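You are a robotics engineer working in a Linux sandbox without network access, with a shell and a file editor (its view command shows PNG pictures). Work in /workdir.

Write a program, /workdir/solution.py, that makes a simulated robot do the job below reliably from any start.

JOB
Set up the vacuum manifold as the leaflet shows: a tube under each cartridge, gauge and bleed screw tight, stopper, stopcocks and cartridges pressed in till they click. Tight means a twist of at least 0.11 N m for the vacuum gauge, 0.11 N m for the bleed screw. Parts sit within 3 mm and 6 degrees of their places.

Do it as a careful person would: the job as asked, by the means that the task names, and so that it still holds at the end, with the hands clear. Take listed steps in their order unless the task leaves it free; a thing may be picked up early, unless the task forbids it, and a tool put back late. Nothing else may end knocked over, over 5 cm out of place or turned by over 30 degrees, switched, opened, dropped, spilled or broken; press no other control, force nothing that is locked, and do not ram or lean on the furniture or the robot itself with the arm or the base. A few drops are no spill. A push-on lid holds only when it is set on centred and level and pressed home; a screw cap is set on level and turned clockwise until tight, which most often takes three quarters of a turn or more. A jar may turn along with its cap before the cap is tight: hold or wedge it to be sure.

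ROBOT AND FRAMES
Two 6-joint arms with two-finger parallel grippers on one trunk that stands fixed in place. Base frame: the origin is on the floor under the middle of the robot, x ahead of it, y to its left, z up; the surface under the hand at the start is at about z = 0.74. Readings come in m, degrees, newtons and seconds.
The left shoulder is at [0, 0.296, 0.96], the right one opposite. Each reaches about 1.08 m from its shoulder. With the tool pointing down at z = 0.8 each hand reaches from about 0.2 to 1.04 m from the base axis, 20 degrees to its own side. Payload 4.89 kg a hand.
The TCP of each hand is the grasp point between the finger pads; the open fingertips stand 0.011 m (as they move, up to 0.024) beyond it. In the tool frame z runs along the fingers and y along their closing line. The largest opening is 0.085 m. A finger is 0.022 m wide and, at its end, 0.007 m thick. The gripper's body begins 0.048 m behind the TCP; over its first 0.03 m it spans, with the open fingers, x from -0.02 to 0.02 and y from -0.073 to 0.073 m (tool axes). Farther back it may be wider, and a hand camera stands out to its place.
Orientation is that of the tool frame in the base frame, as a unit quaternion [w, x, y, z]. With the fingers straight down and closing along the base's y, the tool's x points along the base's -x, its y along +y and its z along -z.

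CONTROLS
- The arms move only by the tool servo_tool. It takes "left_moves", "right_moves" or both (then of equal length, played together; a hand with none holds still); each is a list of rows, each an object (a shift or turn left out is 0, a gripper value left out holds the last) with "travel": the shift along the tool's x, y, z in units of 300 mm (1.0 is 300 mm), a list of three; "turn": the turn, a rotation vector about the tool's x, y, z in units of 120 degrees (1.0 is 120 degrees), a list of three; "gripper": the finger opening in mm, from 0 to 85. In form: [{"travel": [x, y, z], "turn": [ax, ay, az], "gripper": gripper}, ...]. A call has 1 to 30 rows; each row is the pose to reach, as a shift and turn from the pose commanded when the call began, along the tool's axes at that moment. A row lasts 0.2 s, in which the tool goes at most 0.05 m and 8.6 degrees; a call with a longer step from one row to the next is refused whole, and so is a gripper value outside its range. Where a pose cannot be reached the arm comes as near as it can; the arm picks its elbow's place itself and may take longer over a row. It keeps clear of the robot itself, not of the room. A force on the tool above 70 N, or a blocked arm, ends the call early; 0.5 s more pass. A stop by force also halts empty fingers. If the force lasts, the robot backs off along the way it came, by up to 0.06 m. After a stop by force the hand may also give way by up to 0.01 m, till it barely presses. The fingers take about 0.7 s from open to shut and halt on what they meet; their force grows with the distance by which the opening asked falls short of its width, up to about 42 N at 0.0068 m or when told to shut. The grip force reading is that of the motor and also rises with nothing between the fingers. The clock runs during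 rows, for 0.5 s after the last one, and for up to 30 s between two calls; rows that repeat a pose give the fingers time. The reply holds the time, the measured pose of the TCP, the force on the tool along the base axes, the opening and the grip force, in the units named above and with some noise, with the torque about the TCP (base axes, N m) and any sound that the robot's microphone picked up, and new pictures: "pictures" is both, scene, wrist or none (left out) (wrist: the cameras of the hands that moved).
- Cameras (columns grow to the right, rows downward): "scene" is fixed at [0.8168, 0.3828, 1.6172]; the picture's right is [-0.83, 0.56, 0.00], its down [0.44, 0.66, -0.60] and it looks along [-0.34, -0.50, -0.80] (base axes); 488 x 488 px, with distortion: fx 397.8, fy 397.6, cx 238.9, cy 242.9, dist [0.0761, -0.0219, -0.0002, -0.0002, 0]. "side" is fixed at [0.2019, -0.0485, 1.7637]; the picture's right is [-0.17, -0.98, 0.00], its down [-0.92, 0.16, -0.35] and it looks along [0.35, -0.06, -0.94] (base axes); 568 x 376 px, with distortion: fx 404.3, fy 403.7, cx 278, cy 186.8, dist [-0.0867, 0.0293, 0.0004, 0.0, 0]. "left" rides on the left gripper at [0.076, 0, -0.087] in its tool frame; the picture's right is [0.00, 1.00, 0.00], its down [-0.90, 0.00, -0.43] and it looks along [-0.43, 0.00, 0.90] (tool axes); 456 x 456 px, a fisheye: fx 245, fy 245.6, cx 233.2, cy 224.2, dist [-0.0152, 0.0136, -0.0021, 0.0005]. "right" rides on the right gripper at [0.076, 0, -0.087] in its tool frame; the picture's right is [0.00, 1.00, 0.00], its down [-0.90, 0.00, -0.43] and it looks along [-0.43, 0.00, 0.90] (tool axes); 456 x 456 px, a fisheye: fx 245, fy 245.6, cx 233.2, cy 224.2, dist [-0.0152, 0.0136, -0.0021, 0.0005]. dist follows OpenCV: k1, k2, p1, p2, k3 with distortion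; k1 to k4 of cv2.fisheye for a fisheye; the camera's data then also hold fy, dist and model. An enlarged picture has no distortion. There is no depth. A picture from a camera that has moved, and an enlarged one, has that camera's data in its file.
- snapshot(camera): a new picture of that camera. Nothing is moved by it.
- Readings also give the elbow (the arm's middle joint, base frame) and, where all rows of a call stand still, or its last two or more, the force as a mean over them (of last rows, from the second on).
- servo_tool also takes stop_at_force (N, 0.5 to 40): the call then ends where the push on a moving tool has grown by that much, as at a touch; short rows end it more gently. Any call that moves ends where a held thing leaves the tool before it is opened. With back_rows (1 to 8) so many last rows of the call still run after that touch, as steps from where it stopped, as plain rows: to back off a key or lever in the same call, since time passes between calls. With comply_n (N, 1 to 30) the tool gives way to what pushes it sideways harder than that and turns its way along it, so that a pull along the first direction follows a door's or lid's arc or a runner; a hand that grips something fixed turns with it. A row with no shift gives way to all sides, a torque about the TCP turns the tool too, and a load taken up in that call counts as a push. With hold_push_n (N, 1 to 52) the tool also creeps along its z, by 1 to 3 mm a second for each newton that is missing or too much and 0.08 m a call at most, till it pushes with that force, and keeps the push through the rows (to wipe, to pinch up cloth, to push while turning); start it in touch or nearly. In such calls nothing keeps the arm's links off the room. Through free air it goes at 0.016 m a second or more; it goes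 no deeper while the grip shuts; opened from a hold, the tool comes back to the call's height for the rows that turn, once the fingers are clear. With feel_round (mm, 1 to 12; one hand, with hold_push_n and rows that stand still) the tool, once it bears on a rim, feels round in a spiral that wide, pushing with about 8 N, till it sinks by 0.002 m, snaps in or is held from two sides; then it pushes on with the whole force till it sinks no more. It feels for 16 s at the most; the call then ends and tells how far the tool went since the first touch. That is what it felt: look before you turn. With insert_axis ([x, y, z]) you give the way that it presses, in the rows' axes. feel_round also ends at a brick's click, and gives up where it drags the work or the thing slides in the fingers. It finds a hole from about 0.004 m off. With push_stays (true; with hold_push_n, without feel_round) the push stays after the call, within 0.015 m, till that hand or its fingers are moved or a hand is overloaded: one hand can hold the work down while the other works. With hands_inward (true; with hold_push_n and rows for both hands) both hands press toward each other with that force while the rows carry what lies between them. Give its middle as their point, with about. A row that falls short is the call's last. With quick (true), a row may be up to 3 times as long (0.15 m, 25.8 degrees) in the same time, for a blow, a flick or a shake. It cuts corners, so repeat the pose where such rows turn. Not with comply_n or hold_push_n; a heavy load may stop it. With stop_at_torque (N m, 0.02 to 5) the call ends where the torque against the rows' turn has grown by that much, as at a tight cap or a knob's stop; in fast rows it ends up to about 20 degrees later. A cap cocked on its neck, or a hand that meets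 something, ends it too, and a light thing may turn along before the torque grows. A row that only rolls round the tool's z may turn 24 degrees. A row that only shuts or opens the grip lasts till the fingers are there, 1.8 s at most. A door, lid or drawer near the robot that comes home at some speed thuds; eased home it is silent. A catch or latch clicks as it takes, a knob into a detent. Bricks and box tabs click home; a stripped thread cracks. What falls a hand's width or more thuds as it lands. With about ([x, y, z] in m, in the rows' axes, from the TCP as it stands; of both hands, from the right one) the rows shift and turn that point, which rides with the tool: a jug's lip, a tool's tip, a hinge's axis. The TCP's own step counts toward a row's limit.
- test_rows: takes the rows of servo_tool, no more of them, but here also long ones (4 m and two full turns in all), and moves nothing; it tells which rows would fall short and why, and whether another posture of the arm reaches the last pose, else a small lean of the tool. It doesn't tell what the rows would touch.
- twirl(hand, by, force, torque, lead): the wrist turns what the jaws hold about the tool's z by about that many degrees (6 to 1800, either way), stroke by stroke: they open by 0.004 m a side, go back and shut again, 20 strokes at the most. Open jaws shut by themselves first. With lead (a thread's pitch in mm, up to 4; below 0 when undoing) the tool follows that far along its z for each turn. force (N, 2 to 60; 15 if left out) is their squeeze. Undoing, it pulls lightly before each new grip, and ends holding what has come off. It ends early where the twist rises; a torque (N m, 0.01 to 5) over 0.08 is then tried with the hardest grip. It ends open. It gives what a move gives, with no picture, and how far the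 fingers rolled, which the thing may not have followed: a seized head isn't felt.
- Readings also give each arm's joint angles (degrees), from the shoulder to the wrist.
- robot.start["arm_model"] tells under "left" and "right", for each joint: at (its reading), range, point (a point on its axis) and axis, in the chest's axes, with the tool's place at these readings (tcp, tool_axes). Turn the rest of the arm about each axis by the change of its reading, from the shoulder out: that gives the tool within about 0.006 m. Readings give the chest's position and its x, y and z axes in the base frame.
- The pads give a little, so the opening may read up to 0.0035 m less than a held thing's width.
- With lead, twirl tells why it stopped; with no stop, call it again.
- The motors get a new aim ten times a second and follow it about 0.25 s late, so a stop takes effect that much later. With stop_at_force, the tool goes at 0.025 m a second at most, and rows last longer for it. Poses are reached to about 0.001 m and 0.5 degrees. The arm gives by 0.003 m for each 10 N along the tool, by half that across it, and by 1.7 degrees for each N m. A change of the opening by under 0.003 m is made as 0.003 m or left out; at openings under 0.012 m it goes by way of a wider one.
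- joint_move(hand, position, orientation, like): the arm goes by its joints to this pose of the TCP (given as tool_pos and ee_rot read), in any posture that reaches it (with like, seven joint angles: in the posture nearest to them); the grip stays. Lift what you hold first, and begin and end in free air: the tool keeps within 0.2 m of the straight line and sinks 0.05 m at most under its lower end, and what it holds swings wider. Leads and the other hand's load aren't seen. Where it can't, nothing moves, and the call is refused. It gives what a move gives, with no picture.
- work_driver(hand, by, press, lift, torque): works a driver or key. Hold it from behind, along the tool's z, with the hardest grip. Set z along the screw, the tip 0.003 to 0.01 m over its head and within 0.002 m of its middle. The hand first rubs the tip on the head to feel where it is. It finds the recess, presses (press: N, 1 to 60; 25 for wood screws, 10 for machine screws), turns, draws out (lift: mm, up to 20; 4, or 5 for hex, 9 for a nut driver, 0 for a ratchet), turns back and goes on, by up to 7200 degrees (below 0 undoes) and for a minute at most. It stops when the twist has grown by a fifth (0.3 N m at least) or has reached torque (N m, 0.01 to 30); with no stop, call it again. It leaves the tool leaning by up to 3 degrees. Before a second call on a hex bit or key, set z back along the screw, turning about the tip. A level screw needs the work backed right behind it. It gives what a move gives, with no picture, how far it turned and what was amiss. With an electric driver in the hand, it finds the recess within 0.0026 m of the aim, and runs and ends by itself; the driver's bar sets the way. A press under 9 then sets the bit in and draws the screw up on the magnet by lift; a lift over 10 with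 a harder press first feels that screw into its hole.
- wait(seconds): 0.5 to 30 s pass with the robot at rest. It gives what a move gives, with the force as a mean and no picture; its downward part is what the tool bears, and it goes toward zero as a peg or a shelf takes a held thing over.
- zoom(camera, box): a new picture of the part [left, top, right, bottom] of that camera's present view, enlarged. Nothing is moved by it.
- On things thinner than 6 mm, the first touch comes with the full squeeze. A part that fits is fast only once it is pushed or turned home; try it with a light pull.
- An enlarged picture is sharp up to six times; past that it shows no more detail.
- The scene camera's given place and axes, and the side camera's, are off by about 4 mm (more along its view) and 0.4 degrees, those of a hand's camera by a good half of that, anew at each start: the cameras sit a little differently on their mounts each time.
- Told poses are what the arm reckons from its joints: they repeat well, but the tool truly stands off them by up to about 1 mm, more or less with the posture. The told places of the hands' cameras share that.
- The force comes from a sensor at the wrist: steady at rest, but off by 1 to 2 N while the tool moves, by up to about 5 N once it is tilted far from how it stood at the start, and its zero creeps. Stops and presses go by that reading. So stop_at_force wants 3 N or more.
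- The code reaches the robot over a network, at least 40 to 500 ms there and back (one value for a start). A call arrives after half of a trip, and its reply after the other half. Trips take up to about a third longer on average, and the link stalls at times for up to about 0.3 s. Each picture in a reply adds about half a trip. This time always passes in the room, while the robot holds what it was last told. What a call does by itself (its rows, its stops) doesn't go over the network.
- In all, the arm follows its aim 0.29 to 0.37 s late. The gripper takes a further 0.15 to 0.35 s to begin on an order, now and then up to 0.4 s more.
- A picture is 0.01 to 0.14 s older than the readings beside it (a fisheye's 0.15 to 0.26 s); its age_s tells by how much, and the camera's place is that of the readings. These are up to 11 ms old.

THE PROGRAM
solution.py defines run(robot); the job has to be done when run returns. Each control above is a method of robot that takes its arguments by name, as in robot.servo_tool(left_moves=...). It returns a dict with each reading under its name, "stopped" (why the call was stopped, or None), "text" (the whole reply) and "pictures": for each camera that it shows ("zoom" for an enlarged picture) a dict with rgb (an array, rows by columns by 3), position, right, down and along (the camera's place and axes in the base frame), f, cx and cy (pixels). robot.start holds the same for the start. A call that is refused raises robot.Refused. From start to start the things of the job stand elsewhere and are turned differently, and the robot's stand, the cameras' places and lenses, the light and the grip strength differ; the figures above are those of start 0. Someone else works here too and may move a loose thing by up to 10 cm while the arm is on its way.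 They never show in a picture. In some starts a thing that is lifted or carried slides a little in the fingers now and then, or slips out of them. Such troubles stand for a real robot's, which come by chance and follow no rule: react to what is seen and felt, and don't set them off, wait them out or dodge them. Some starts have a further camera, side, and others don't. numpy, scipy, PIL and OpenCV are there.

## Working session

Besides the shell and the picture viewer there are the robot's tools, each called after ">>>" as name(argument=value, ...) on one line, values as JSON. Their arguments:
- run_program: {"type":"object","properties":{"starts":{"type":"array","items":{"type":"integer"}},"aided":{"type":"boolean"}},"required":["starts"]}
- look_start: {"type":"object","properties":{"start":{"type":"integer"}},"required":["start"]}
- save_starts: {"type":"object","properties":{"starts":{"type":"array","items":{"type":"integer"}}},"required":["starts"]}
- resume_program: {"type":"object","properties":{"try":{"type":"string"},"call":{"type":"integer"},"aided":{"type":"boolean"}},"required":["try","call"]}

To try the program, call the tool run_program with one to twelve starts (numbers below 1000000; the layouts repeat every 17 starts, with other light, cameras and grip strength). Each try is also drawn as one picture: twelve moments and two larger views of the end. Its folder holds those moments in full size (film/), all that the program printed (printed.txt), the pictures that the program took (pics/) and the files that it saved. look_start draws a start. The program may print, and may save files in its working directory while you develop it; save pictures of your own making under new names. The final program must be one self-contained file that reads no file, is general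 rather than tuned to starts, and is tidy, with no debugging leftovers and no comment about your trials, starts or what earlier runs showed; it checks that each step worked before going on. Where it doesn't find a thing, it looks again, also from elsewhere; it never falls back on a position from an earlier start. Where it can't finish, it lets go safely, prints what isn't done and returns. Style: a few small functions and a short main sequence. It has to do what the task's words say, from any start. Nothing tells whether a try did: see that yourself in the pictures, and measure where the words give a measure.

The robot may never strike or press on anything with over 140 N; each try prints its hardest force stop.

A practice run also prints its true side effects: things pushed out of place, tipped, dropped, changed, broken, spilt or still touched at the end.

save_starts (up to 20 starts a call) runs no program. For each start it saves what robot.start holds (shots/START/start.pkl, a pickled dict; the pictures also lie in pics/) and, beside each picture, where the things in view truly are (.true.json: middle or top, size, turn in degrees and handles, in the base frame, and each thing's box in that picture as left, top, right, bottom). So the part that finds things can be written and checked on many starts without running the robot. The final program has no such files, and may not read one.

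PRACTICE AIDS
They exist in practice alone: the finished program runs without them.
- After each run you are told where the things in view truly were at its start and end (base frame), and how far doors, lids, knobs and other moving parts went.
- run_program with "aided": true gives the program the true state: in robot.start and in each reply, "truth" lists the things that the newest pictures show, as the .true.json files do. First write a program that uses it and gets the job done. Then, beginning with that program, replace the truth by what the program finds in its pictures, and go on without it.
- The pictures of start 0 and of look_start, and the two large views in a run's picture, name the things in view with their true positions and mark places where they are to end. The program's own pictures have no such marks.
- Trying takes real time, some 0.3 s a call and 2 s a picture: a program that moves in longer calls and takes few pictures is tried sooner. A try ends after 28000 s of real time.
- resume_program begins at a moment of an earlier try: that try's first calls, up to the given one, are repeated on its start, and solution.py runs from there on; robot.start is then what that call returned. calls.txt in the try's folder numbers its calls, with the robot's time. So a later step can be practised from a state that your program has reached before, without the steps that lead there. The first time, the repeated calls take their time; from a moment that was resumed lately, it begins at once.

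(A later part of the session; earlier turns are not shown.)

```bash
cd /workdir && cat src/c_see.py src/d_models.py
```

```text
# ---------------------------------------------------------------- pictures and edge fitting

HUES = {"red": 0, "yellow": 45, "green": 135, "blue": 222, "purple": 272}


class View:
    """An enlarged picture with the place of its camera."""

    def __init__(self, picture, hand, distance):
        axes = np.column_stack([picture[name] for name in ("right", "down", "along")])
        self.eye = spot(hand.tool, *hand.eye)
        self.frame = pose(Rotation.from_matrix(axes).as_matrix(), self.eye)
        self.told = pose(self.frame[:3, :3], np.multiply(picture["position"], 1000))  # DEV
        self.hand, self.distance = hand, distance
        self.hand_solids = placed(gripper(round(hand.gap)), hand.tool)[:10]
        self.focal, self.middle = picture["f"], np.array([picture["cx"], picture["cy"]])
        self.rgb = cv2.GaussianBlur(picture["rgb"].astype(np.float32), (0, 0), 0.8)
        self.size = np.array(self.rgb.shape[1::-1])
        keep(self, picture)  # DEV

    def project(self, points):
        local = (points - self.eye) @ self.frame[:3, :3]
        return self.middle + self.focal * local[..., :2] / np.maximum(local[..., 2:], 1)

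    def rays(self, pixels):
        slopes = (np.reshape(pixels, (-1, 2)) - self.middle) / self.focal
        return unit(np.column_stack([slopes, np.ones(len(slopes))]) @ self.frame[:3, :3].T)

    def on_level(self, pixels, height):
        rays = self.rays(pixels)
        return self.eye + rays * ((height - self.eye[2]) / np.minimum(rays[:, 2:], -1e-3))

    def shows(self, points, margin=2):
        pixels = self.project(points)
        return np.all((pixels >= margin) & (pixels < self.size - 1 - margin), axis=-1)

    def sample(self, image, points):
        pixels = self.project(points).astype(np.float32)
        return cv2.remap(image, pixels[..., 0], pixels[..., 1], cv2.INTER_LINEAR, borderMode=cv2.BORDER_REPLICATE)

    def paints(self):
        """For each paint, how surely each pixel has it. White and black are told by the surroundings."""
        balanced = self.rgb / np.median(self.rgb[::4, ::4], axis=(0, 1))
        hue = cv2.cvtColor(balanced, cv2.COLOR_RGB2HSV)[..., 0]
        vivid = np.clip((np.ptp(balanced, axis=2) / (balanced.max(2) + 0.15) - 0.27) / 0.14, 0, 1)
        maps = {name: vivid * (np.abs((hue - middle + 180) % 360 - 180) < 25) for name, middle in HUES.items()}
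        grey = np.log(balanced.mean(2) + 0.1)
        window = int(min(11 * self.focal / self.distance, 41))
        grey -= cv2.resize(ndimage.median_filter(grey[4::8, 4::8], window), grey.shape[::-1])
        maps["white"] = np.clip(grey / 0.22, 0, 1) * (1 - vivid)
        maps["black"] = np.clip((-grey - 0.2) / 0.45, 0, 1) * (1 - vivid)
        return maps

    def covered(self, points, solids):
        """Which of the points lie behind these solids."""
        return np.any([np.zeros(len(points), bool), *(solid.hides(points, self.eye) for solid in solids)], axis=0)


# An edge is a row of point, tangent and contrast: 1 where the left side, seen from above, is the
# brighter one, -1 where it is the darker one, 0 where it may be either.

def circle(x, y, z, radius, contrast, count=24):
    angles = np.arange(count) * 2 * np.pi / count
    cos, sin, one = np.cos(angles), np.sin(angles), np.ones(count)
    return np.column_stack([x + radius * cos, y + radius * sin, z * one, -sin, cos, 0 * one, contrast * one])


def segment(start, end, contrast, spacing=5):
    length = norm(np.subtract(end, start))
    count = max(2, int(length / spacing))
    points = np.add(start, np.outer((np.arange(count) + 0.5) / count, np.subtract(end, start)))
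    return np.column_stack([points, np.tile([*np.subtract(end, start) / length, contrast], (count, 1))])


def rectangle(x, y, z, contrast, spacing=5):
    corners = [(x[0], y[0], z), (x[1], y[0], z), (x[1], y[1], z), (x[0], y[1], z)]
    return np.vstack([segment(a, b, contrast, spacing) for a, b in zip(corners, corners[1:] + corners[:1])])


def measure_edges(view, edges, frame, span, hiders=()):
    """Looks across each edge for its place: points, normals, offsets and strengths (0 to 1)."""
    points, tangents = apply(frame, edges[:, :3]), edges[:, 3:6] @ frame[:3, :3].T
    seen = view.shows(points)
    seen[seen] = ~view.covered(points[seen], [*hiders, *view.hand_solids])
    points, tangents, contrast = points[seen], tangents[seen], edges[seen, 6:]
    if not len(points):
        return points, points, np.zeros(0), np.zeros(0)
    normals = unit(np.cross(points - view.eye, tangents))
    pixel = norm(frame[:3, 3] - view.eye) / view.focal
    reach = max(span, 1.5 * pixel)
    step = max(0.5 * pixel, reach / 12)
    offsets = np.arange(-int(reach / step) - 4, int(reach / step) + 5) * step
    profiles = view.sample(view.rgb, points[:, None] + normals[:, None] * offsets[:, None])
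    slopes = ndimage.gaussian_filter1d(profiles, 1.2, axis=1, order=1) * max(1, 1.3 * pixel / step)
    rise = np.sqrt((slopes ** 2).mean(2)) * ((contrast == 0) | (contrast * slopes.sum(2) < 0))
    peaks = (rise >= np.roll(rise, 1, 1)) & (rise >= np.roll(rise, -1, 1)) & (np.abs(offsets) <= reach)
    strength = peaks * rise / (rise + 0.025 * (profiles.mean(2) + 25))
    best = np.clip(np.argmax(strength * (1 - 0.4 * (offsets / reach) ** 2), axis=1), 1, len(offsets) - 2)
    rows = np.arange(len(points))
    left, top, right = (rise[rows, best + k] for k in (-1, 0, 1))
    fine = np.clip((right - left) / np.maximum(2 * (2 * top - left - right), 1e-9), -0.5, 0.5)
    return points, normals, offsets[best] + fine * step, strength[rows, best]


def robust_solve(matrix, offsets, strengths, scale, stiffness, pull=0):
    solution = np.zeros(matrix.shape[1])
    for width in (2 * scale, scale, scale, scale / 2):
        weighted = matrix.T * (strengths / (1 + ((offsets - matrix @ solution) / width) ** 2)) ** 2
        solution = np.linalg.solve(weighted @ matrix + np.diag(stiffness), weighted @ offsets + pull)
    return solution


def motion_rows(frame, points, normals):
    """How far each edge moves for a small shift (mm) and turn (degrees) of the frame in its own axes."""
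    arms, normals = apply(inv(frame), points), normals @ frame[:3, :3]
    return np.column_stack([normals, np.radians(np.cross(arms, normals))])


def nudged(frame, step):
    return frame @ shift(*step[:3]) @ turn(step[3:], 1)


# How far a pose may be off, in mm along its axes and degrees about them.
UPRIGHT, ON_LEVEL, ANY_WAY = (9, 9, 5, 0, 0, 20), (9, 9, 0, 0, 0, 20), (9, 9, 9, 20, 20, 30)


def fit(views, model, frame, slack, spans=(4, 2.5, 1.5, 0.8, 0.5), hiders=(), axes=None):
    """Moves a model till its edges lie on those of the pictures. Gives its pose and a score of 0 to 1.

    The slack counts in the given axes. A round part may also seem a little thicker or thinner than it is.
    """
    axes = frame if axes is None else axes
    offset = inv(axes) @ frame
    stiffness, moved = (0.4 / np.maximum([*slack, 0.3 * isinstance(model, Part)], 1e-4)) ** 2, np.zeros(7)
    for span in spans:
        found = [measure_edges(view, model.edges(view, frame), frame, span, hiders) for view in views]
        points, normals, offsets, strengths = (np.concatenate(column) for column in zip(*found))
        if len(points) < 12:
            return frame, 0
        swell = np.sum(unit(apply(inv(frame), points) * (1, 1, 0)) * (normals @ frame[:3, :3]), axis=1)
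        matrix = np.column_stack([motion_rows(axes, points, normals), swell])
        step = robust_solve(matrix, offsets, strengths, max(span / 2, 0.3), stiffness, -stiffness * moved)
        axes, moved = nudged(axes, step[:6]), moved + (*step[:6], 0)
        frame = axes @ offset
    fit.swell = step[6]  # DEV
    pixel = max(norm(frame[:3, 3] - view.eye) / view.focal for view in views)
    return frame, np.mean(strengths / (1 + ((offsets - matrix @ step) / max(0.3, 0.8 * pixel)) ** 4))


def search(view, model, frames, cell=1.5):
    """Slides a model about from each of these poses over a picture laid flat. Gives the poses found, best first."""
    height = spot(frames[0], *model.middle)[2]
    corners = view.on_level(np.array([(0, 0), (1, 0), (0, 1), (1, 1)]) * view.size, height)[:, :2]
    low = np.maximum(corners.min(0), view.eye[:2] - 400)
    shape = [fft.next_fast_len(int(n)) for n in (np.minimum(corners.max(0), view.eye[:2] + 400) - low) / cell + 1]
    grid = np.dstack([*(np.indices(shape) * cell + low[:, None, None]), np.full(shape, height)])
    flatten = cv2.GaussianBlur(np.log(view.sample(view.rgb, grid) + 25).mean(2), (0, 0), 0.7)
    slope = np.gradient(flatten, axis=0) + 1j * np.gradient(flatten, axis=1)
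    field = fft.fft2(slope / (np.abs(slope) + 0.04) * view.shows(grid, 4))
    found = []
    for frame in frames:
        marks = np.vstack([model.middle, model.marks[:, :3]])
        places = view.on_level(view.project(apply(frame, marks)), height)[:, :2]
        cells = np.rint((places[1:] - places[0]) / cell).astype(int) % shape
        stamp = np.zeros(shape, np.complex64)
        np.add.at(stamp, tuple(cells.T), model.marks[:, 3:6] @ frame[:2, :3].T @ (1j, -1) * model.marks[:, 6])
        scores = fft.ifft2(field * fft.fft2(stamp).conj()).real
        middle = spot(frame, *model.middle)
        peak = view.on_level(view.project(grid[np.unravel_index(scores.argmax(), shape)]), middle[2])[0]
        found.append((scores.max(), shift(*peak - middle) @ frame))
    return [frame for _, frame in sorted(found, key=lambda item: -item[0])]
# ---------------------------------------------------------------- the things
# Large things have x along their row of holes (gauge end first), y away from the printed numbers
# and their origin in the middle of their underside. Small parts have z along their axis and their
# origin at the tip of their stem.

TABLE = 740
TIGHT = 0.17
PORTS = np.arange(-70, 71, 28)
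TUBE_SEATS = np.arange(-76, 77, 38)
BOSS = 119
RIM = 97
ROUND = range(0, 360, 15)
LEANS = (0, 15, -15, 30, -30)

# A grasp is the tool's pose in a thing's frame, the width gripped, the opening to come with, a cost
# and what it is good for: to "seat" the thing, to "pass" it to the other hand or only to "shift" it.
Grasp = namedtuple("Grasp", "pose width opening cost use")

# A seat is the thing that carries it, the pose on that, the turns about z that are as good, and the
# height over it from which the way leads straight down.
Seat = namedtuple("Seat", "carrier pose yaws rise")


def from_above(tip, width, opening, cost=0, yaws=ROUND, leans=(0,), aside=0):
    """Grasps with the fingertips at this point; at yaw 0 they close along the thing's y."""
    return [Grasp(flat(*tip, yaw) @ DOWN @ turn(Y, lean) @ shift(aside, 0, -fingertip(width)), width, opening,
                  cost + abs(lean), "seat") for lean in leans for yaw in yaws]


class Pads:
    """The edges of a hand's own finger pads, by which its camera is calibrated."""

    def edges(self, view, frame):
        tip, lines = fingertip(view.hand.gap), []
        for side in (1, -1):
            y = side * view.hand.gap / 2
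            lines += [segment((11, y + 1.75 * side, tip - 35), (11, y + 1.75 * side, tip - 4), -side, 1),
                      segment((11, y + 6.85 * side, tip - 35), (11, y + 6.85 * side, tip - 4), side, 1),
                      segment((10.4, y + 0.5 * side, tip - 1), (10.4, y + 6 * side, tip - 1), side, 0.4),
                      segment((-11, y, tip - 28), (-11, y, tip - 5), side, 1),
                      segment((-7, y, tip), (7, y, tip), side, 1)]
        return np.vstack(lines)


class Fixture:
    """A large thing.

    marks are edges on one level, to search by. slab (half length, half width, low, high, contrast)
    is a block whose outline shows. glances are the points to look at for an exact measure, and
    sure is the least score of a fit that is believed.
    """

    def __init__(self, name, solids, marks, more=(), slab=None, glass=(), glances=(), sure=0.5, tops=(), seat=None):
        self.name, self.opaque, self.solids = name, solids, [*solids, *glass]
        self.marks, self.more, self.slab = np.vstack(marks), more, slab
        self.glances, self.sure, self.tops, self.seat = glances, sure, tops, seat
        self.middle = np.array([0, 0, self.marks[0, 2]])

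    def edges(self, view, frame):
        lines = [self.marks, *self.more]
        if self.slab:
            x, y, low, high, contrast = self.slab
            corners = np.array([(-x, -y), (x, -y), (x, y), (-x, y)])
            eye = spot(inv(frame), *view.eye)[:2]
            for a, b in zip(corners, np.roll(corners, -1, 0)):
                z = low if (eye - a) @ (a + b) > 0 else high
                lines.append(segment((*a, z), (*b, z), contrast, min(5, norm(b - a) / 30)))
        lines = np.vstack(lines)
        return lines[~view.covered(apply(frame, lines[:, :3]), placed(self.opaque, frame))]


def tube_stand(count):
    """The tube stand with tubes left in its last seats."""
    rims = [circle(x, 0, 79, radius, side) for x in TUBE_SEATS[5 - count:] for radius, side in ((8, 1), (6.9, -1))]
    holes = [circle(x, 0, 32, 8.8, -1) for x in TUBE_SEATS[:5 - count]]
    marks, more = (rims, holes) if count > 2 else (holes, rims)
    return Fixture("tube stand", [box((-99, 99), (-25, 25), (0, 32))], marks, more, slab=(99, 25, 0.3, 31.7, 0))


TANK = Fixture(
    "tank", [box((-149, 149), (-50, 50), (0, 4))],
    [rectangle((-135.7, -95.3), (-48.8, -38.8), 4, 1, 1.5), rectangle((-149, 149), (-50, 50), 4, -1, 8)],
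    slab=(149, 50, 0.3, 3.7, -1), glances=[(-105, -45, 4), (105, -45, 4)], sure=0.33,
    glass=[box((-143.5, 143.5), (-36.5, 36.5), (4, 9)), box((143.5, 170), (-7, 7), (10, 40))]
    + [box((-143.5, 143.5), (32.5 * side, 36.5 * side), (9, RIM)) for side in (1, -1)]
    + [box((139.5 * side, 143.5 * side), (-36.5, 36.5), (9, RIM)) for side in (1, -1)])
RACK = Fixture(
    "rack", [box((-98, 98), (-14, 14), (0, 45)), box((-138, 138), (-14, 14), (0, 4)),
             box((-104, -98), (-31, 31), (0, 76)), box((98, 104), (-31, 31), (0, 76))],
    [circle(x, 0, 45, 8.5, -1) for x in PORTS]
    + [segment((-90 * side, -13.9 * side, 45), (90 * side, -13.9 * side, 45), 1, 8) for side in (1, -1)],
    [rectangle((x - 3, x + 3), (-31, 31), 75.8, 0, 4) for x in (-101, 101)]
    + [segment((-90, y, 0.2), (90, y, 0.2), 0, 6) for y in (-13.9, 13.9)],
    glances=[(-55, 0, 45), (55, 0, 45)], seat=Seat(TANK, shift(z=9), (0, 180), 100),
    tops=[grasp for x in (-101, 101) for grasp in from_above((x, 0, 53), 6, 26, 0, (90, -90), (*LEANS, 45, -45, 60, -60))])
LID = Fixture(
    "lid", [box((-145, 145), (-38, 38), (6, 13.5)), box((-139, 139), (-32, 32), (0, 6)),
            box((-88, 88), (-13, 13), (13.5, 29.8)), cylinder(10, 13.5, 25.8, -BOSS), cylinder(10, 13.5, 25.8, BOSS)],
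    [circle(x, 0, 30, 10.9, -1, 32) for x in PORTS[:5]] + [circle(x, 0, 30, 4.35, 1, 8) for x in PORTS[:5]],
    [circle(PORTS[5], 0, 28.9, 2.3, -1, 12)] + [circle(x, 0, 25.7, 9.9, 0, 20) for x in (-BOSS, BOSS)],
    slab=(145, 38, 6.3, 13.2, 0), glances=[(-65, 0, 30), (65, 0, 30)], seat=Seat(TANK, shift(z=91), (0,), 20),
    tops=from_above((0, 0, 16.5), 26, 46, 0, (0, 180)) + from_above((0, 0, 19), 26, 46, 0, (0, 180), LEANS[1:]))
WIDE_HOLES = [(0, -48, 12), (80, -48, 12)]
PLATE = Fixture(
    "parts plate", [box((-98.5, 98.5), (-72.5, 66.5), (0, 12))],
    [circle(x, y, 12, 3, -1, 10) for x in range(-80, 81, 40) for y in (48, 0)]
    + [circle(-80, -48, 12, 3, -1, 10)] + [circle(*hole, 5.5, -1, 12) for hole in WIDE_HOLES])
STAND = tube_stand(5)

# The places on the large things where holes and marks look like small parts.
LOOKALIKES = {PLATE: [cylinder(2, 11, 13).at(shift(x, y)) for x, y, _ in WIDE_HOLES],
              LID: [box((-90, 60), (-13, 13), (28, 31)), cylinder(7, 13, 26, -BOSS), cylinder(7, 13, 26, BOSS)],
              **{fixture: fixture.opaque for fixture in (TANK, RACK, STAND)}}


def surroundings(plate):
    """The walls, the window sill, the leaflets and the other kit, which stand round the parts plate."""
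    leaflets = [box((0, 10), y, (0, 312)).at(shift(x) @ turn(Y, 30))
                for x, y in ((140, (-271, 149)), (119, (730, 1150)))]
    return placed([box((-900, 700), (-400, -278), (0, 1500)), box((350, 700), (-400, 1600), (0, 1500)),
                   box((272, 400), (191, 1600), (160, 208)), box((-95, 100), (612, 760), (0, 65)),
                   box((-190, 100), (815, 1200), (0, 130)), *leaflets], shift(*plate[:3, 3]))


class Part:
    """A small part made of sections (radius, low, high, paint) and perhaps a fin.

    tops are the grasps by which it is put into its seat; holds are the stretches (low, high, width)
    by which it can be picked up from the side. lie is its tilt when it lies on the table.
    """

    def __init__(self, name, sections, seat, tops, holds, fin=None, more=(), sure=0.45, lie=90):
        self.name, self.sections, self.seat, self.tops, self.holds, self.fin = name, sections, seat, tops, holds, fin
        self.solids = self.opaque = [cylinder(*section[:3]) for section in sections] + [fin] * bool(fin)
        self.paints = [section[3] for section in sections] + [sections[-1][3]] * bool(fin)
        self.length, self.sure, self.lie = sections[-1][2], sure, lie
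        self.middle = np.array([0, 0, self.length / 2])
        self.glances = [self.middle]
        self.rims = np.vstack([*more, *(circle(0, 0, z, radius - 0.2, 0, int(4 * radius + 8))
                                        for radius, low, high, _ in sections for z in (high - 0.15, low + 0.15)[:1 + (high - low > 1.5)])])

    def edges(self, view, frame):
        eye = spot(inv(frame), *view.eye)
        lines = [self.rims]
        for radius, low, high, _ in self.sections:
            spread = np.arccos(min(1, radius / np.hypot(eye[0], eye[1])))
            for angle in np.arctan2(eye[1], eye[0]) + np.array([spread, -spread]):
                x, y = radius * np.cos(angle), radius * np.sin(angle)
                if high - low > 3 and spread > 0.5:
                    lines.append(segment((x, y, low + 1), (x, y, high - 1), 0, 1.2))
        if self.fin:
            (x, _, z), (dx, dy, dz) = self.fin.frame[:3, 3], self.fin.half - 0.2
            for y in (-dy, dy):
                corners = [(x - dx, y, z - dz), (x + dx, y, z - dz), (x + dx, y, z + dz), (x - dx, y, z + dz)]
                lines += [segment(a, b, 0, 1) for a, b in zip(corners, corners[1:])]
        lines = np.vstack(lines)
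        return lines[~view.covered(apply(frame, lines[:, :3]), placed(self.solids, frame))]


STEM = (2.15, 0, 9)
TUBES = [Part(f"tube {number}", [(6, 0, 3, "white"), (8, 3, 52, "white"), (8, 52, 68, "white"), (8.1, 68, 75, "white")],
              Seat(RACK, shift(x, 0, 4.5), ROUND, 95), from_above((0, 0, 55), 16, 28) + from_above((0, 0, 64), 16, 28, 40),
              [(4, 30, 16), (25, 52, 16), (50, 75, 16)], more=[circle(0, 0, 75, 6.9, -1, 32)], sure=0.3)
         for number, x in enumerate(PORTS[:5], 1)]
THREAD = [(4.5, 0, 9, "yellow"), (8, 9, 17, "yellow")]
GAUGE = Part("gauge", [*THREAD, (20.1, 17, 35, "steel"), (18.3, 35, 36.2, "white")],
             Seat(LID, shift(-BOSS, 0, 17), ROUND, 22),
             from_above((0, 0, 22), 40, 56, leans=LEANS) + from_above((0, 0, 28), 40, 56, 40), [(9, 16.3, 16), (17, 36, 40)])
BLEED = Part("bleed screw", [*THREAD, (14.1, 17, 31, "yellow")], Seat(LID, shift(BOSS, 0, 17), ROUND, 22),
             from_above((0, 0, 19), 28, 43, leans=LEANS) + from_above((0, 0, 24), 28, 43, 40), [(9, 16.3, 16), (17, 31, 28)])
STOPPER = Part("stopper", [(*STEM, "black"), (6.5, 9, 25, "black")], Seat(LID, shift(PORTS[5], 0, 21), ROUND, 20),
               from_above((0, 0, 13), 13, 25) + from_above((0, 0, 18), 13, 25, 40), [(0, 7.5, 4.3), (9, 25, 13)])
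STOPCOCKS = [Part(f"{colour} stopcock", [(*STEM, "white"), (6.5, 9, 35, colour)], Seat(LID, flat(x, 0, 21, -90), (0,), 20),
                  from_above((3.5, 0, 17), 20, 32, 0, (90, -90)) + from_above((0, 0, 29), 13, 23, 60),
                  [(0, 7.5, 4.3), (29, 35, 13)], box((6, 13.5), (-2, 2), (12, 28)), [circle(0, 0, 33.6, 2.4, -1, 16)])
             for colour, x in zip(HUES, PORTS)]
CARTRIDGES = [Part(f"{colour} cartridge", [(*STEM, "white"), (7.75, 9, 27, "white"), (7.75, 27, 68.5, colour),
                                           (7.75, 68.5, 71, "white"), (10.5, 71, 73, "white")],
                   Seat(LID, shift(x, 0, 47), ROUND, 20),
                   from_above((0, 0, 37), 15.5, 29, leans=(-45,), aside=-6) + from_above((0, 0, 44), 15.5, 27, 20, leans=(-45,), aside=1),
                   [(9, 28, 15.5), (9, 19, 15.5), (0, 7.5, 4.3), (25, 47, 15.5), (46, 68, 15.5)],
                   more=[circle(0, 0, 73, 6.7, 0, 24)], lie=87.5)
              for colour, x in zip(HUES, PORTS)]
FITTINGS = [GAUGE, BLEED, STOPPER, *STOPCOCKS, *CARTRIDGES]
```

```bash
cd /workdir && cat src/e_find.py src/f_bench.py
```

```text
# ---------------------------------------------------------------- finding things in a picture

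LOOSE, RESTING = (3, 3, 2.5, 12, 12, 15), (5, 5, 1, 0.5, 0.5, 15)
BLOBS = {"white": (9, 350, 3600), "black": (6, 70, 700)}


def middle_of(thing, frame):
    return spot(frame, *thing.middle)


def sight_fixture(view, fixture, level):
    """The score and pose of a large thing that stands on this level."""
    best = 0, None
    centre, middle = shift(*fixture.marks[:, :3].mean(0)), view.on_level(view.middle, level)[0]
    guesses = search(view, fixture, [flat(*middle, yaw) for yaw in range(0, 360, 4)])[:3]
    for guess in guesses + [guesses[0] @ centre @ turn(Z, 180) @ inv(centre)]:
        if view.shows(apply(guess, fixture.marks[:, :3])).mean() > 0.9:
            frame, score = fit([view], fixture, guess, ON_LEVEL, (5, 4, 2.5))
            frame, score = fit([view], fixture, frame, UPRIGHT, (2.5, 1.5, 1))
            frame = flat(*view.on_level(view.project(frame[:3, 3]), level)[0], yaw_of(frame))
            best = max(best, (score, frame), key=lambda item: item[0])
    return best


def sight_fallen(view, fixture, dropped):
    """The score and pose of a large thing that fell from this pose and may lie askew on something."""
    x, y, _ = middle_of(fixture, dropped)
    frames = [flat(x, y, TABLE + fixture.middle[2] + height, yaw_of(dropped) + yaw) @ turn(Y, pitch)
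              @ shift(*-fixture.middle) for height in (50, 0, 25, 75, 100) for yaw in range(-48, 49, 4)
              for pitch in range(-20, 21, 10)]
    fits = []
    for guess, roll in itertools.product(search(view, fixture, frames, 2)[:8], (0, 15, -15, 30, -30, 45, -45)):
        axes = guess @ shift(*fixture.middle) @ turn(X, roll)
        fits.append(fit([view], fixture, axes @ shift(*-fixture.middle), ANY_WAY, (7, 5, 4, 3, 2, 1.5, 1), axes=axes))
    frame, score = max(fits, key=lambda item: item[1])
    return score, frame


def blobs(view, paint, solids):
    """The points where patches of this paint lie on the solids."""
    least_width, least_area, most_area = BLOBS.get(paint, (3, 25, 4000))
    count, labels, _, _ = cv2.connectedComponentsWithStats(np.uint8(view.paints[paint] > 0.55))
    depth = cv2.distanceTransform(np.uint8(labels > 0), cv2.DIST_L2, 3)
    points = []
    for label in np.unique(labels[depth > 1.5]):
        patch = labels == label
        ray, point = view.rays(np.argwhere(patch).mean(0)[::-1])[0], view.eye
        for _ in range(25):
            point = point + ray * clearance([point], solids, reach=100)
        pixel = norm(point - view.eye) / view.focal
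        if 2 * depth[patch].max() * pixel > least_width and least_area < patch.sum() * pixel ** 2 < most_area:
            points.append(point)
    return points


@functools.cache
def attitudes(part):
    """The ways a part may stand, lie or lean, and whether each is one of rest on the table."""
    finned = bool(part.fin)
    ways = [(turn(Z, yaw) @ turn(Y, tilt), True) for tilt in (0, 180) for yaw in range(0, 360, 30 if finned else 360)]
    ways += [(turn(Z, yaw) @ turn(Y, part.lie) @ turn(Z, roll), True)
             for yaw in range(0, 360, 10) for roll in ((70, -70) if finned else (0,))]
    return ways + [(turn(Z, yaw) @ turn(Y, tilt) @ turn(Z, roll), False) for tilt in (25, 50, 72, 102, 125)
                   for yaw in range(0, 360, 15) for roll in ((90, 180, -90) if finned else (0,))]


def paint_template(outlines, paints, wanted):
    """A filter that answers with 1 to a part that shows just these outlines, and its top left corner."""
    corner = np.floor(np.vstack(outlines).min(0)).astype(int) - 3
    labels = np.zeros((np.vstack(outlines).max(0) - corner + 4).astype(int)[::-1], np.uint8)
    for outline, paint in zip(outlines, paints):
        hull = cv2.convexHull(np.int32((outline - corner) * 8))
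        cv2.fillConvexPoly(labels, hull, wanted.index(paint) + 1 if paint in wanted else 0, shift=3)
    layers, total = [], 1e-9
    for index, paint in enumerate(wanted, 1):
        inside = np.float32(labels == index)
        ring = cv2.dilate(inside, np.ones((3, 3), np.uint8), iterations=2) - inside
        weight = np.sqrt(inside.sum()) * (0.6 if paint == "white" else 1)
        layers.append(weight * (inside / (inside.sum() + 1e-6) - 0.7 * ring / (ring.sum() + 1e-6)))
        total += weight
    return np.float32(np.dstack(layers) / max(total, 8)), corner


def sight_part(view, part, point, reach=12, cell=1.25):
    """The score and pose of a small part that rests near this point."""
    wanted = sorted(set(part.paints) & set(view.paints))
    centre, scale = view.project(point), norm(point - view.eye) / view.focal / cell
    half = int((reach + 0.8 * part.length + 15) / cell)
    maps = cv2.GaussianBlur(np.dstack([view.paints[paint] for paint in wanted]), (0, 0), 0.4 / scale)
    maps = cv2.warpAffine(maps, np.column_stack([np.eye(2) * scale, half - scale * centre]), (2 * half, 2 * half))
    shells = [skin([solid]) - part.middle for solid in part.solids]
    guesses = []
    for spin, at_rest in attitudes(part):
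        turned = [apply(spin, shell) for shell in shells]
        in_hole = STEM[2] * (spin[2, 2] > 0.99 and point[2] > TABLE + 8)
        height = point[2] - in_hole - min(shell[:, 2].min() for shell in turned)
        middle = view.on_level(centre, height)[0]
        order = np.argsort([-norm(middle + shell.mean(0) - view.eye) for shell in turned])
        outlines = [(view.project(middle + turned[i]) - centre) * scale + half for i in order]
        template, corner = paint_template(outlines, [part.paints[i] for i in order], wanted)
        if max(template.shape) > 2 * half:
            continue
        _, match, _, place = cv2.minMaxLoc(cv2.matchTemplate(maps, template, cv2.TM_CCORR))
        guesses.append((match + 0.04 * at_rest, view.on_level(centre + (place - corner) / scale, height)[0], spin, at_rest))
    guesses.sort(key=lambda guess: -guess[0])
    found = []
    for match, middle, spin, at_rest in guesses:
        if match < max(0.3, guesses[0][0] - 0.15) or len(found) == 5:
            break
        if all(spin[:3, 2] @ other[:3, 2] < 0.9 or part.fin and spin[:3, 0] @ other[:3, 0] < 0.5 or at_rest > rested
               for _, _, other, rested in found):
            frame, score = fit([view], part, shift(*middle) @ spin @ shift(*-part.middle), RESTING if at_rest else LOOSE,
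                               (3, 2, 1.2, 0.8), axes=shift(*middle))
            found.append(((match + score + 0.04 * at_rest) / 2, frame, spin, at_rest))
    return max(found, key=lambda item: item[0], default=(0, None))[:2]
# ---------------------------------------------------------------- the bench


class Bench:
    """The two hands and what is known of the things round them.

    at holds the poses of the things that are found and not in a hand, lost the last poses of those
    that are missing. doubts are places where a part seemed to be but was not, and misses are the
    tool's poses in grasps that failed.
    """

    def __init__(self, robot):
        self.at, self.lost, self.seated, self.doubts, self.misses = {}, {}, [], [], []
        self.in_stand = list(TUBES)
        self.room = [box((200, 1500), (-900, 900), (0, 950))]
        self.hands = left, right = Hand(robot, "left", self.lost), Hand(robot, "right", self.lost)
        left.other, right.other = right, left

    def solids(self, without=None, level=TABLE):
        things = [placed(thing.solids, frame) for thing, frame in self.at.items() if thing is not without]
        return [box((100, 1500), (-900, 1500), (0, level)), *self.room, *itertools.chain(*things)]

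    def hiders(self, things):
        return [solid for thing in things if thing in self.at for solid in placed(thing.opaque, self.at[thing])]

    def seat_of(self, thing):
        return self.at[thing.seat.carrier] @ thing.seat.pose

    def update(self, thing, frame):
        """Notes a thing's pose. What is assembled moves as one, and the stand carries its tubes."""
        group = [TANK, *self.seated]
        if thing in group and thing in self.at:
            change = frame @ inv(self.at[thing])
            self.at.update({member: change @ self.at[member] for member in group})
        if thing is STAND:
            self.at.update({tube: frame @ shift(x, 0, 4) for tube, x in zip(self.in_stand[::-1], TUBE_SEATS[::-1])})
        self.at[thing] = frame

    def forget(self, thing):
        self.lost[thing] = self.at.pop(thing)
        self.doubts.append((thing, middle_of(thing, self.lost[thing])))

    def park(self, hand):
        if apart(hand.tool, hand.park) > 5:
            hand.travel(hand.park, self.solids())

    def go(self, hand, goal, gap=None):
        """Takes a hand to the goal, with the other one out of the way."""
        self.park(hand.other)
        hand.travel(goal, self.solids(), gap)

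    def face(self, point, direction, distance):
        """Takes a hand's camera to where it sees a point from about this direction. Gives that hand, if any."""
        options = []
        for hand, spin, lean in itertools.product(self.hands, range(-150, 181, 30), (0, 0.25, 0.55)):
            along = unit(np.add(direction, lean * unit((point - hand.chain.base) * (1, 1, 0))))
            tool = (frame_along(along, -X, point) @ turn(Z, spin) @ shift(z=-distance) @ turn(Y, 4)
                    @ shift(*-CAMERA[:3, 3]))
            options.append((effort(hand, tool) + 120 * lean + 200 * bool(hand.thing), hand, tool))
        near = {hand: self.solids() + hand.other.body(hand.other.park) for hand in self.hands}
        for _, hand, tool in sorted(options, key=lambda option: option[0]):
            if hand.arm_fits(tool, near[hand]) and hand.room_along([hand.chain.joints(tool)], near[hand], 85) > 20:
                self.go(hand, tool, None if hand.thing else 85)
                return hand
        return None

    def survey(self, focus, near=False):
        """Yields pictures of the table: from above, nearest to the focus first, then from the sides."""
        middle = self.at[PLATE][:3, 3] if PLATE in self.at else np.array([730, -330, TABLE])
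        rows = (-90, 110, 310, 500) if PLATE in self.at else (0, 200)
        shots = [(focus, -Z, 300, 370)] * near
        for columns, direction in (((-150, 100), -Z), ((-300, -30, 230), (0.2, 0.3, -1)), ((-150, 100), (0.4, -0.3, -1))):
            places = sorted((middle + (x, y, 0) for x in columns for y in rows), key=lambda place: norm(place - focus))
            shots += [(place, direction, 400, 470) for place in places]
        for place, direction, distance, width in shots:
            hand = self.face(place, direction, distance)
            if hand:
                yield hand.look(place, width)


def effort(hand, tool):
    """A cost for how far a pose is from the hand's present one and from its own side."""
    return 0.15 * angle_between(hand.tool, tool) + 0.03 * apart(hand.tool, tool) + 0.05 * apart(hand.park, tool)


def below(point):
    return np.array([point[0], point[1], TABLE])


def calibrate(bench):
    """Finds how each camera sits on its mount from the look of its own finger pads."""
    for hand in bench.hands:
        hand.travel(hand.park, bench.solids(), gap=50)
        hand.stay(3)
        view = hand.look(spot(hand.tool, z=5), 80)
        view.hand_solids = []
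        frame, score = fit([view], Pads(), hand.tool, (9, 9, 9, 0, 0, 0), (4, 3, 2, 1.2, 0.8, 0.5, 0.4))
        if score > 0.4:
            hand.eye = spot(inv(frame), *view.eye)
        note('mount', hand.eye, float(score))  # DEV


def find_fixtures(bench, wanted, focus, near=False):
    """Looks over the table until all these large things are found."""
    wanted = list(wanted)
    for count, view in enumerate(bench.survey(focus, near)):
        for fixture in list(wanted):
            model = tube_stand(len(bench.in_stand)) if fixture is STAND else fixture
            score, frame = sight_fixture(view, model, bench.at[fixture][2, 3] if fixture in bench.seated else TABLE)
            if score < model.sure + 0.15 and fixture in bench.lost and count < 5:
                score, frame = max((score, frame), sight_fallen(view, model, bench.lost[fixture]), key=lambda s: s[0])
            note('sight', fixture.name, float(score), frame is not None and brief(frame))  # DEV
            if score > model.sure:
                wanted.remove(fixture)
                bench.update(fixture, frame)
        if not wanted:
            return
    raise Trouble(f"the {wanted[0].name} was not found")


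def sightings(bench, view, parts):
    """The small parts that a picture seems to show, each as score, part and pose."""
    fixed = [thing for thing in bench.at if thing not in parts]
    ground = [box((0, 2000), (-2000, 2000), (0, TABLE)), *bench.room, *bench.hiders(fixed)]
    known = bench.hiders(thing for thing in fixed if isinstance(thing, Part))
    known += [solid for fixture, marks in LOOKALIKES.items() if fixture in bench.at for solid in placed(marks, bench.at[fixture])]
    found = []
    for paint in view.paints:
        suspects = [part for part in parts if paint in part.paints and (paint != "white" or part in (GAUGE, *TUBES))]
        for point in blobs(view, paint, ground) if suspects else ():
            on_room = clearance([point], bench.room) < 3 and point[2] > TABLE + (40 if paint in HUES else 12)
            if on_room or clearance([point], known) < 4 or view.covered(point[None], view.hand_solids)[0]:
                continue
            for part in suspects:
                score, frame = sight_part(view, part, point)
                if score > 0:
                    doubts = sum(part is other and norm(middle_of(part, frame) - place) < 12 for other, place in bench.doubts)
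                    found.append((score - 0.25 * (1 + unit(point - view.eye)[2]) - 0.06 * doubts, part, frame))
    taken = []
    for score, part, frame in sorted(found, key=lambda item: -item[0]):
        if clearance([middle_of(part, frame)], taken) > 5:
            taken += placed(part.solids, frame)
            note('  sight', part.name, float(score), brief(frame))  # DEV
            yield score, part, frame


def find_parts(bench, wanted, focus, near=False):
    """Looks over the table until these small parts are surely found, or for a while if the first one is."""
    held = [hand.thing for hand in bench.hands]
    parts = [part for part in dict.fromkeys([*wanted, *FITTINGS]) if part not in bench.seated + held]
    best = {part: 0.66 if part in bench.at else 0.52 for part in parts}
    for count, view in enumerate(bench.survey(focus, near), 1):
        for score, part, frame in list(sightings(bench, view, parts)):
            if score > best[part]:
                best[part], bench.at[part] = score, frame
        if all(best[part] >= 0.66 for part in wanted) or count >= 6 and wanted[0] in bench.at:
            return
    raise Trouble(f"the {wanted[0].name} was not found")


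def find(bench, thing):
    """Finds a thing that is missing. A part that fell right over a hole is looked for in that first."""
    last = bench.lost.get(thing, bench.at[PLATE])
    if isinstance(thing, Fixture):
        return find_fixtures(bench, [thing], below(middle_of(thing, last)), near=True)
    if thing in bench.in_stand:
        return find_fixtures(bench, [STAND], bench.at[STAND][:3, 3], near=True)
    holes = [bench.seat_of(thing)] + [bench.at[STAND] @ shift(x, 0, 4) for x in TUBE_SEATS if thing in TUBES]
    for hole in holes:
        if norm((last - hole)[:2, 3]) < 10 and last[2, 3] > hole[2, 3] + 1:
            bench.at[thing] = pose(last[:3, :3], hole[:3, 3])
            return None
    return find_parts(bench, [thing], below(middle_of(thing, last)), near=thing in bench.lost)


def find_everything(bench):
    find_fixtures(bench, [PLATE], np.array([830, -400, TABLE]))
    plate = bench.at[PLATE]
    bench.room = surroundings(plate)
    find_fixtures(bench, [TANK, RACK, LID, STAND], plate[:3, 3] + (0, 330, 0))
    find_fixtures(bench, [STAND], bench.at[STAND][:3, 3], near=True)
    find_parts(bench, FITTINGS, plate[:3, 3])
```

```bash
cd /workdir && cat src/g_plan.py src/z_main.py devhooks.py build.py; cat exp/cart.py
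```

```text
# ---------------------------------------------------------------- choosing grasps

HOVER = 45


@functools.cache
def grasps_across(part, low, high, width):
    """Grasps on a stretch of a part that come from its +x side, square or at a slant."""
    pad = np.array([(x, 0, z) for x in range(-11, 12) for z in range(-37, 1)])
    girth = max(section[0] for section in part.sections) + 1.5
    free_from = max(spot(grasp.pose, z=fingertip(grasp.width))[2] for grasp in part.tops) - 1
    grasps = []
    for lean, depth in itertools.product(range(-90, 91, 15), (3, 4.5, 5.5, 7, 11, 15)):
        slant = turn(Y, lean - 90)
        across, _, along = apply(slant, pad).T
        sink = -depth - across.min()
        beside, on_axis = along[np.abs(across + sink) < girth], along[np.abs(across + sink + 2.2) < 0.7]
        for offset in np.linspace(high - beside.max(), low + 1 - beside.min(), 2 if lean or high - low < 10 else 5):
            contact = min(high, on_axis.max() + offset) - max(low, on_axis.min() + offset)
            if contact > 4.5:
                grasps.append(Grasp(shift(sink, 0, offset) @ slant @ shift(z=-fingertip(width)), width, width + 10,
                                    40 / contact + 30 / min(depth, 8) + 30 / width,
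                                    "pass" if beside.max() + offset < free_from else "shift"))
    return grasps


def grasps_by_ends(part):
    return [Grasp(shift(-depth, aside, part.length / 2) @ turn(Y, -90) @ turn(Z, 90) @ shift(z=-fingertip(part.length)),
                  part.length, min(85, part.length + 11), 10 + abs(aside) + 30 / depth, "shift")
            for depth in (3, 5, 7) for aside in (0, -4, 4, -7.5, 7.5)]


def grasps_over_fin(part):
    """Grasps across body and fin of a stopcock that rests on both."""
    square = [grasp for high in (22, 28, 31) for grasp in grasps_across(part, high - 15, high, 20)
              if grasp.pose[0, 2] < -0.99 and spot(grasp.pose, z=fingertip(20))[0] < -5]
    return [grasp._replace(pose=turn(Z, roll * side) @ shift(y=-3.4 * side) @ grasp.pose, cost=grasp.cost + 40)
            for side in (1, -1) for roll in (110, 118, 102) for grasp in square]


def all_grasps(thing, frame):
    """The grasps on a thing that come from above as it lies."""
    grasps = list(thing.tops)
    if isinstance(thing, Part):
        up = np.degrees(np.arctan2(frame[2, 1], frame[2, 0]))
        rolls = ROUND[::2] if abs(frame[2, 2]) > 0.7 else (0, -12, 12, -25, 25, -40, 40)
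        sides = [grasp for hold in thing.holds for grasp in grasps_across(thing, *hold)] + grasps_by_ends(thing)
        sides = [grasp._replace(pose=spin @ grasp.pose) for spin in (turn(Z, up + roll) for roll in rolls) for grasp in sides]
        sides += grasps_over_fin(thing) if thing.fin else []
        grasps += [grasp._replace(pose=grasp.pose @ flip) for flip in (np.eye(4), turn(Z, 180)) for grasp in sides]
    return [grasp for grasp in grasps if frame[2, :3] @ grasp.pose[:3, 2] < -0.6]


def grasp_room(thing, frame, grasp, solids):
    """The clearance of the fingers from other things as they come and shut; below 0 if they don't get there."""
    tool, own = frame @ grasp.pose, placed(thing.solids, frame)
    least = gripper_room(tool, grasp.opening, solids)
    if least < 0 or gripper_room(tool, grasp.width + 1, own) < 0.2:
        return -1
    for back in (0, 8, 18, 30):
        if gripper_room(tool @ shift(z=-back), grasp.opening, own) < 1:
            return -1
        least = min(least, gripper_room(tool @ shift(z=-back), grasp.opening, solids))
    return least


def placement(bench, hand, thing, held, opening):
    """The best pose of the tool with the thing in its seat, or None. The camera looks along the row."""
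    seat, solids = bench.seat_of(thing), bench.solids(without=thing)
    toward = bench.at[thing.seat.carrier][:3, 0] * (-1 if thing is BLEED else 1)
    tools = [seat @ turn(Z, yaw) @ inv(held) for yaw in thing.seat.yaws]
    tools.sort(key=lambda tool: angle_between(tool, hand.park) + 200 * norm(tool[:3, 0] - toward))
    for margin, tool in itertools.product((2.5, 0.5), tools):
        if (hand.arm_fits(tool, solids) and hand.arm_fits(shift(z=thing.seat.rise + 20) @ tool, solids)
                and gripper_room(tool, opening, solids) > margin):
            return tool
    return None


def meeting(bench, giver, part, held, width, margin=1):
    """A grasp for the other hand and a pose of the part at which that can take it over, or None."""
    taker, giving, solids = giver.other, inv(held), bench.solids(without=part)
    fingers = placed(gripper(round(width)) + gripper(round(width + 10))[:4], giving)
    toward, tank = bench.at[part.seat.carrier][:3, 0], bench.at[TANK][:3, 3]
    options = []
    for grasp in part.tops:
        seated = bench.seat_of(part) @ grasp.pose
        options.append((grasp.cost + 25 * abs(grasp.pose[:3, 1] @ giving[:3, 1])
                        - (10 * seated[:3, 0] @ toward if part.fin else 0), grasp))
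    for _, grasp in sorted(options, key=lambda option: option[0]):
        if (min(gripper_room(grasp.pose, gap, fingers) for gap in (grasp.width, grasp.opening)) < margin
                or gripper_room(grasp.pose, grasp.width + 1, part.solids) < 0.2
                or placement(bench, taker, part, inv(grasp.pose), grasp.opening) is None):
            continue
        facing = (giving[:3, 2] - grasp.pose[:3, 2]) * giver.chain.side
        upright = inv(frame_along(facing, giving[:3, 2] + grasp.pose[:3, 2], part.middle))
        for height, ahead, roll, swing in itertools.product(
                (100, 150, 220), (-170, -230), (0, 25, -25, 60, -60, 90, -90, 180), (0, 25, -25)):
            place = np.array([tank[0] + ahead, -40, TABLE + height])
            frame = shift(*place) @ turn(Z, swing) @ turn(Y, -roll) @ frame_along(Y, -Z) @ upright
            give, take = frame @ giving, frame @ grasp.pose
            ends = [(giver, give), (giver, give @ shift(z=-HOVER)), (taker, take), (taker, take @ shift(z=-2 * HOVER))]
            if (all(hand.chain.reaches(tool) for hand, tool in ends)
                    and all(hand.arm_fits(tool, solids) and gripper_room(tool, 40, solids) > 20 for hand, tool in ends)
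                    and taker.arm_fits(take, giver.body(give))):
                return grasp, frame
    return None


def choose_grasp(bench, thing):
    """The hand and the grasp that suit a thing best as it lies, if any."""
    frame = bench.at[thing]
    lowest = apply(frame, skin(thing.solids))[:, 2].min()
    level = lowest if isinstance(thing, Part) and abs(lowest - TABLE) < 4 else TABLE
    solids = bench.solids(without=thing, level=level - 0.5)
    table, others = solids[:1], solids[1:]
    options = []
    for grasp in all_grasps(thing, frame):
        tool = frame @ grasp.pose
        if apply(tool, skin(gripper(round(grasp.width, 1))[:4]))[:, 2].min() > level + 0.8:
            missed = sum(apart(tool, miss) < 10 and angle_between(tool, miss) < 12 for miss in bench.misses)
            options += [(grasp.cost + effort(hand, tool) + 0.5 * (180 - tilt_of(tool)) + 30 * missed, hand, grasp)
                        for hand in bench.hands if hand.chain.reaches(tool)]
    options.sort(key=lambda option: option[0])
    near = {hand: solids + hand.other.body(hand.other.park) for hand in bench.hands}

    @functools.cache
    def room(index):
        _, hand, grasp = options[index]
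        tool = frame @ grasp.pose
        if not all(hand.arm_fits(tool @ shift(z=-back), near[hand]) for back in (0, HOVER)):
            return -1
        return grasp_room(thing, frame, grasp, others) if gripper_room(tool, grasp.opening, table) > 1 else -1

    for use, margin in (("seat", 2.5), ("seat", 1), ("pass", 2.5), ("pass", 1.2), ("shift", 2.5), ("shift", 0.3)):
        for index, (_, hand, grasp) in enumerate(options):
            if use not in (grasp.use, "shift") or room(index) < margin:
                continue
            if (use == "seat" and placement(bench, hand, thing, inv(grasp.pose), grasp.opening) is not None
                    or use == "pass" and meeting(bench, hand, thing, inv(grasp.pose), grasp.width) or use == "shift"):
                note('plan', thing.name, hand.name, use, 'w', grasp.width, 'room', float(room(index)), brief(frame @ grasp.pose))  # DEV
                return hand, grasp._replace(use=use)
    return None, None
# ---------------------------------------------------------------- the job

STEPS = [(RACK, lay_in), *((tube, set_in) for tube in TUBES), (LID, lay_in), (GAUGE, screw_in), (BLEED, screw_in),
         *((part, click_in) for part in (STOPPER, *STOPCOCKS, *CARTRIDGES))]
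ATTEMPTS = 8


def do_step(bench, thing, fasten):
    if thing in bench.seated: return  # DEV
    checkpoint(bench, thing)  # DEV
    for _ in range(ATTEMPTS):
        try:
            install(bench, thing, fasten)
        except Trouble as trouble:
            print(f"{thing.name}: {trouble}")
            note('TROUBLE', trouble)  # DEV
        if thing in bench.seated:
            return
    if thing in FITTINGS and not any(hand.thing for hand in bench.hands): return  # DEV
    raise Trouble(f"the {thing.name} could not be put in")


def withdraw(bench, hand):
    """Lays down what a hand still holds and takes it away."""
    try:
        if hand.thing:
            set_down(bench, hand)
        bench.park(hand)
    except Trouble as trouble:
        print(trouble)


def run(robot):
    bench = Bench(robot)
    try:
        calibrate(bench)
        find_everything(bench)
        for thing, fasten in STEPS:
            do_step(bench, thing, fasten)
    except Trouble as trouble:
        print("Stopped:", trouble)
    for hand in bench.hands:
        withdraw(bench, hand)
    print("Not done:", ", ".join(thing.name for thing, _ in STEPS if thing not in bench.seated) or "nothing")
import pickle, base64, time, traceback, re
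np.set_printoptions(precision=2, suppress=True, linewidth=200)
STATE=None
_S={'t':0,'n':0,'pic':0}
def _log(s):
    with open('log.txt','a') as f: f.write(s+'\n')
def note(*a):
    _log('## '+' '.join(('%.2f'%x if isinstance(x,float) else str(x)) for x in a))
def brief(T):
    return '(%.1f %.1f %.1f yaw %.1f tilt %.1f)'%(*T[:3,3],yaw_of(T),np.degrees(np.arccos(np.clip(T[2,2],-1,1))))
def trace(hand,control,args,reply):
    _S['n']+=1; _S['t']=reply['time_s']
    a={k:(len(v) if k.endswith('_moves') else v) for k,v in args.items()}
    extra=[l for l in reply['text'].split('\n') if not re.match(r'(time_s|left_|right_|chest|left joints allow|right joints allow)',l) and l.strip()]
    _log('%d %.1fs %s %s %s -> %s gap %.1f F%s T%s %s %s'%(_S['n'],reply['time_s'],hand.name[0],control[:5],' '.join('%s=%s'%(k.replace('left_','').replace('right_',''),v) for k,v in a.items()),brief(hand.tool),hand.gap,hand.force.round(1),hand.torque.round(2),reply['stopped'] or '',' | '.join(extra)[:400]))
def keep(view,picture):
    _S['n']+=1; _S['pic']+=1; view.number=_S['n']
    _log('%d zoom %s f=%.0f'%(_S['n'],view.hand.name[0],view.focal))
    with open('views.pkl','ab') as f: pickle.dump(dict(n=_S['n'],hand=view.hand.name,distance=view.distance,tool=view.hand.tool,gap=view.hand.gap,eye=view.hand.eye,told=view.told,other=(view.hand.other.tool,view.hand.other.gap)),f)
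STOP=None
def delta(axes,a,b):
    "b against a in axes"
    d=inv(axes)@b@inv(a)@axes
    return 'd[%.1f %.1f %.1f | %.1f %.1f %.1f]'%(*d[:3,3],*Rotation.from_matrix(d[:3,:3]).as_rotvec(degrees=True))
def show(views,thing,frame):
    with open('fits.pkl','ab') as f: pickle.dump(dict(views=[v.number for v in views],thing=thing.name,frame=frame),f)
def _things(): return {t.name:t for t in [TANK,RACK,LID,PLATE,STAND,*TUBES,*FITTINGS]}
def checkpoint(bench,thing):
    st=dict(n=_S['n'],at={t.name:f for t,f in bench.at.items()},lost={t.name:f for t,f in bench.lost.items()},seated=[t.name for t in bench.seated],mount=[h.eye for h in bench.hands])
    pickle.dump(st,open('state_%s.pkl'%thing.name.replace(' ','_'),'wb'))
    note('=====',thing.name,'call',_S['n'],'t',float(_S['t']))
    if STOP==thing.name: raise Trouble('dev stop')
def restore(bench):
    if not STATE: return False
    st=pickle.loads(base64.b64decode(STATE)); T=_things(); _S['n']=st['n']+3
    bench.at={T[n]:f for n,f in st['at'].items()}; bench.lost.update({T[n]:f for n,f in st.get('lost',{}).items()})
    bench.seated=[T[n] for n in st['seated']]; bench.in_stand=[t for t in TUBES if t not in bench.seated]
    for h,m in zip(bench.hands,st['mount']): h.eye=m
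    bench.room=surroundings(bench.at[PLATE]); return True
_calibrate,_find_everything=calibrate,find_everything
def calibrate(bench):
    if not restore(bench): _calibrate(bench)
def find_everything(bench):
    if not STATE: _find_everything(bench)
def print(*a):
    import builtins
    if a and (str(a[0]).startswith(('Not done','Stopped'))): builtins.print(*a)
    note('PRINT',*a) if a and str(a[0]).startswith(('Not done','Stopped')) else None
"""python3 build.py [final | exp/file.py | -] [state.pkl] [stop=name]"""
import glob,sys,base64,re
args=[a for a in sys.argv[1:] if '=' not in a]; opts=dict(a.split('=') for a in sys.argv[1:] if '=' in a)
what=args[0] if args else '-'
files=sorted(glob.glob('/workdir/src/[a-z]_*.py'))
text='\n\n\n'.join(open(f).read().strip('\n') for f in files)+'\n'
if what=='final':
    text=''.join(l for l in text.splitlines(True) if not l.rstrip().endswith('# DEV'))
else:
    text+='\n\n'+open('/workdir/devhooks.py').read()
    if len(args)>1: text+='\nSTATE=%r\n'%base64.b64encode(open(args[1],'rb').read())
    if 'stop' in opts: text+='\nSTOP=%r\n'%opts['stop'].replace('_',' ')
    if what!='-': text+='\n\n'+open(what).read()
    if len(args)>1:
        import pickle; s=pickle.load(open('/workdir/shots/0/start.pkl','rb'))
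        text+='''
_run=run
def run(robot):
    pics={n:robot.snapshot(camera=n)['pictures'][n] for n in ('left','right')}
    robot.start={'arm_model':%r,**robot.wait(seconds=0.5),'pictures':pics}
    _run(robot)
'''%(s['arm_model'],)
compile(text,'solution.py','exec')
open('/workdir/solution.py','w').write(text)
print(len(text.splitlines()),'lines')
def probe(bench,hand,goal):
    part=hand.thing; lid=bench.at[LID]; stop=STOPCOCKS[CARTRIDGES.index(part)]
    seat=bench.seat_of(part); hand.heard=''
    v=hand.look(spot(seat,z=25),100)
    a,sa=fit([v],stop,bench.seat_of(stop),(3,3,0.1,0,0,5)); c,sc=fit([v],part,hand.tool@hand.held,(3,3,0.5,0.5,0.5,0))
    show([v],stop,a); show([v],part,c)
    note('rel',hand.name,float(sa),float(sc),'stop',spot(inv(lid),*spot(a,z=35)),'tip',spot(inv(lid),*c[:3,3]))
    for dx,dy in ((0,0),(1.5,0),(-1.5,0),(0,1.5),(0,-1.5),(2.5,0),(-2.5,0),(0,2.5),(0,-2.5),(3.5,0),(-3.5,0)):
        g=shift(*lid[:3,0]*dx+lid[:3,1]*dy)@goal
        hand.line(shift(z=12)@g); f0=hand.force
        hand.line(shift(z=3.5)@g,step=1.2,rest=3)
        note('probe',dx,dy,float(height_over(hand,g)),(lid[:3,:3].T@(hand.tool-g)[:3,3])[:2],lid[:3,:3].T@(hand.force-f0),hand.heard.count('snap'),hand.heard.count('pop'))
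        if 'snap' in hand.heard: break
        hand.line(shift(z=12)@g,step=2)
    if 'snap' not in hand.heard:
        hand.line(shift(z=12)@goal)
        hand.line(shift(z=-6)@goal,step=1.5,stop_at_force=16)
        note('push',float(height_over(hand,goal)),lid[:3,:3].T@(hand.force-f0),hand.heard.count('snap'),hand.heard.count('pop'))
    release(bench,hand,goal)
STEPS=[(t,probe if t in CARTRIDGES else f) for t,f in STEPS if t not in (BLEED,STOPCOCKS[2],CARTRIDGES[2])]
```

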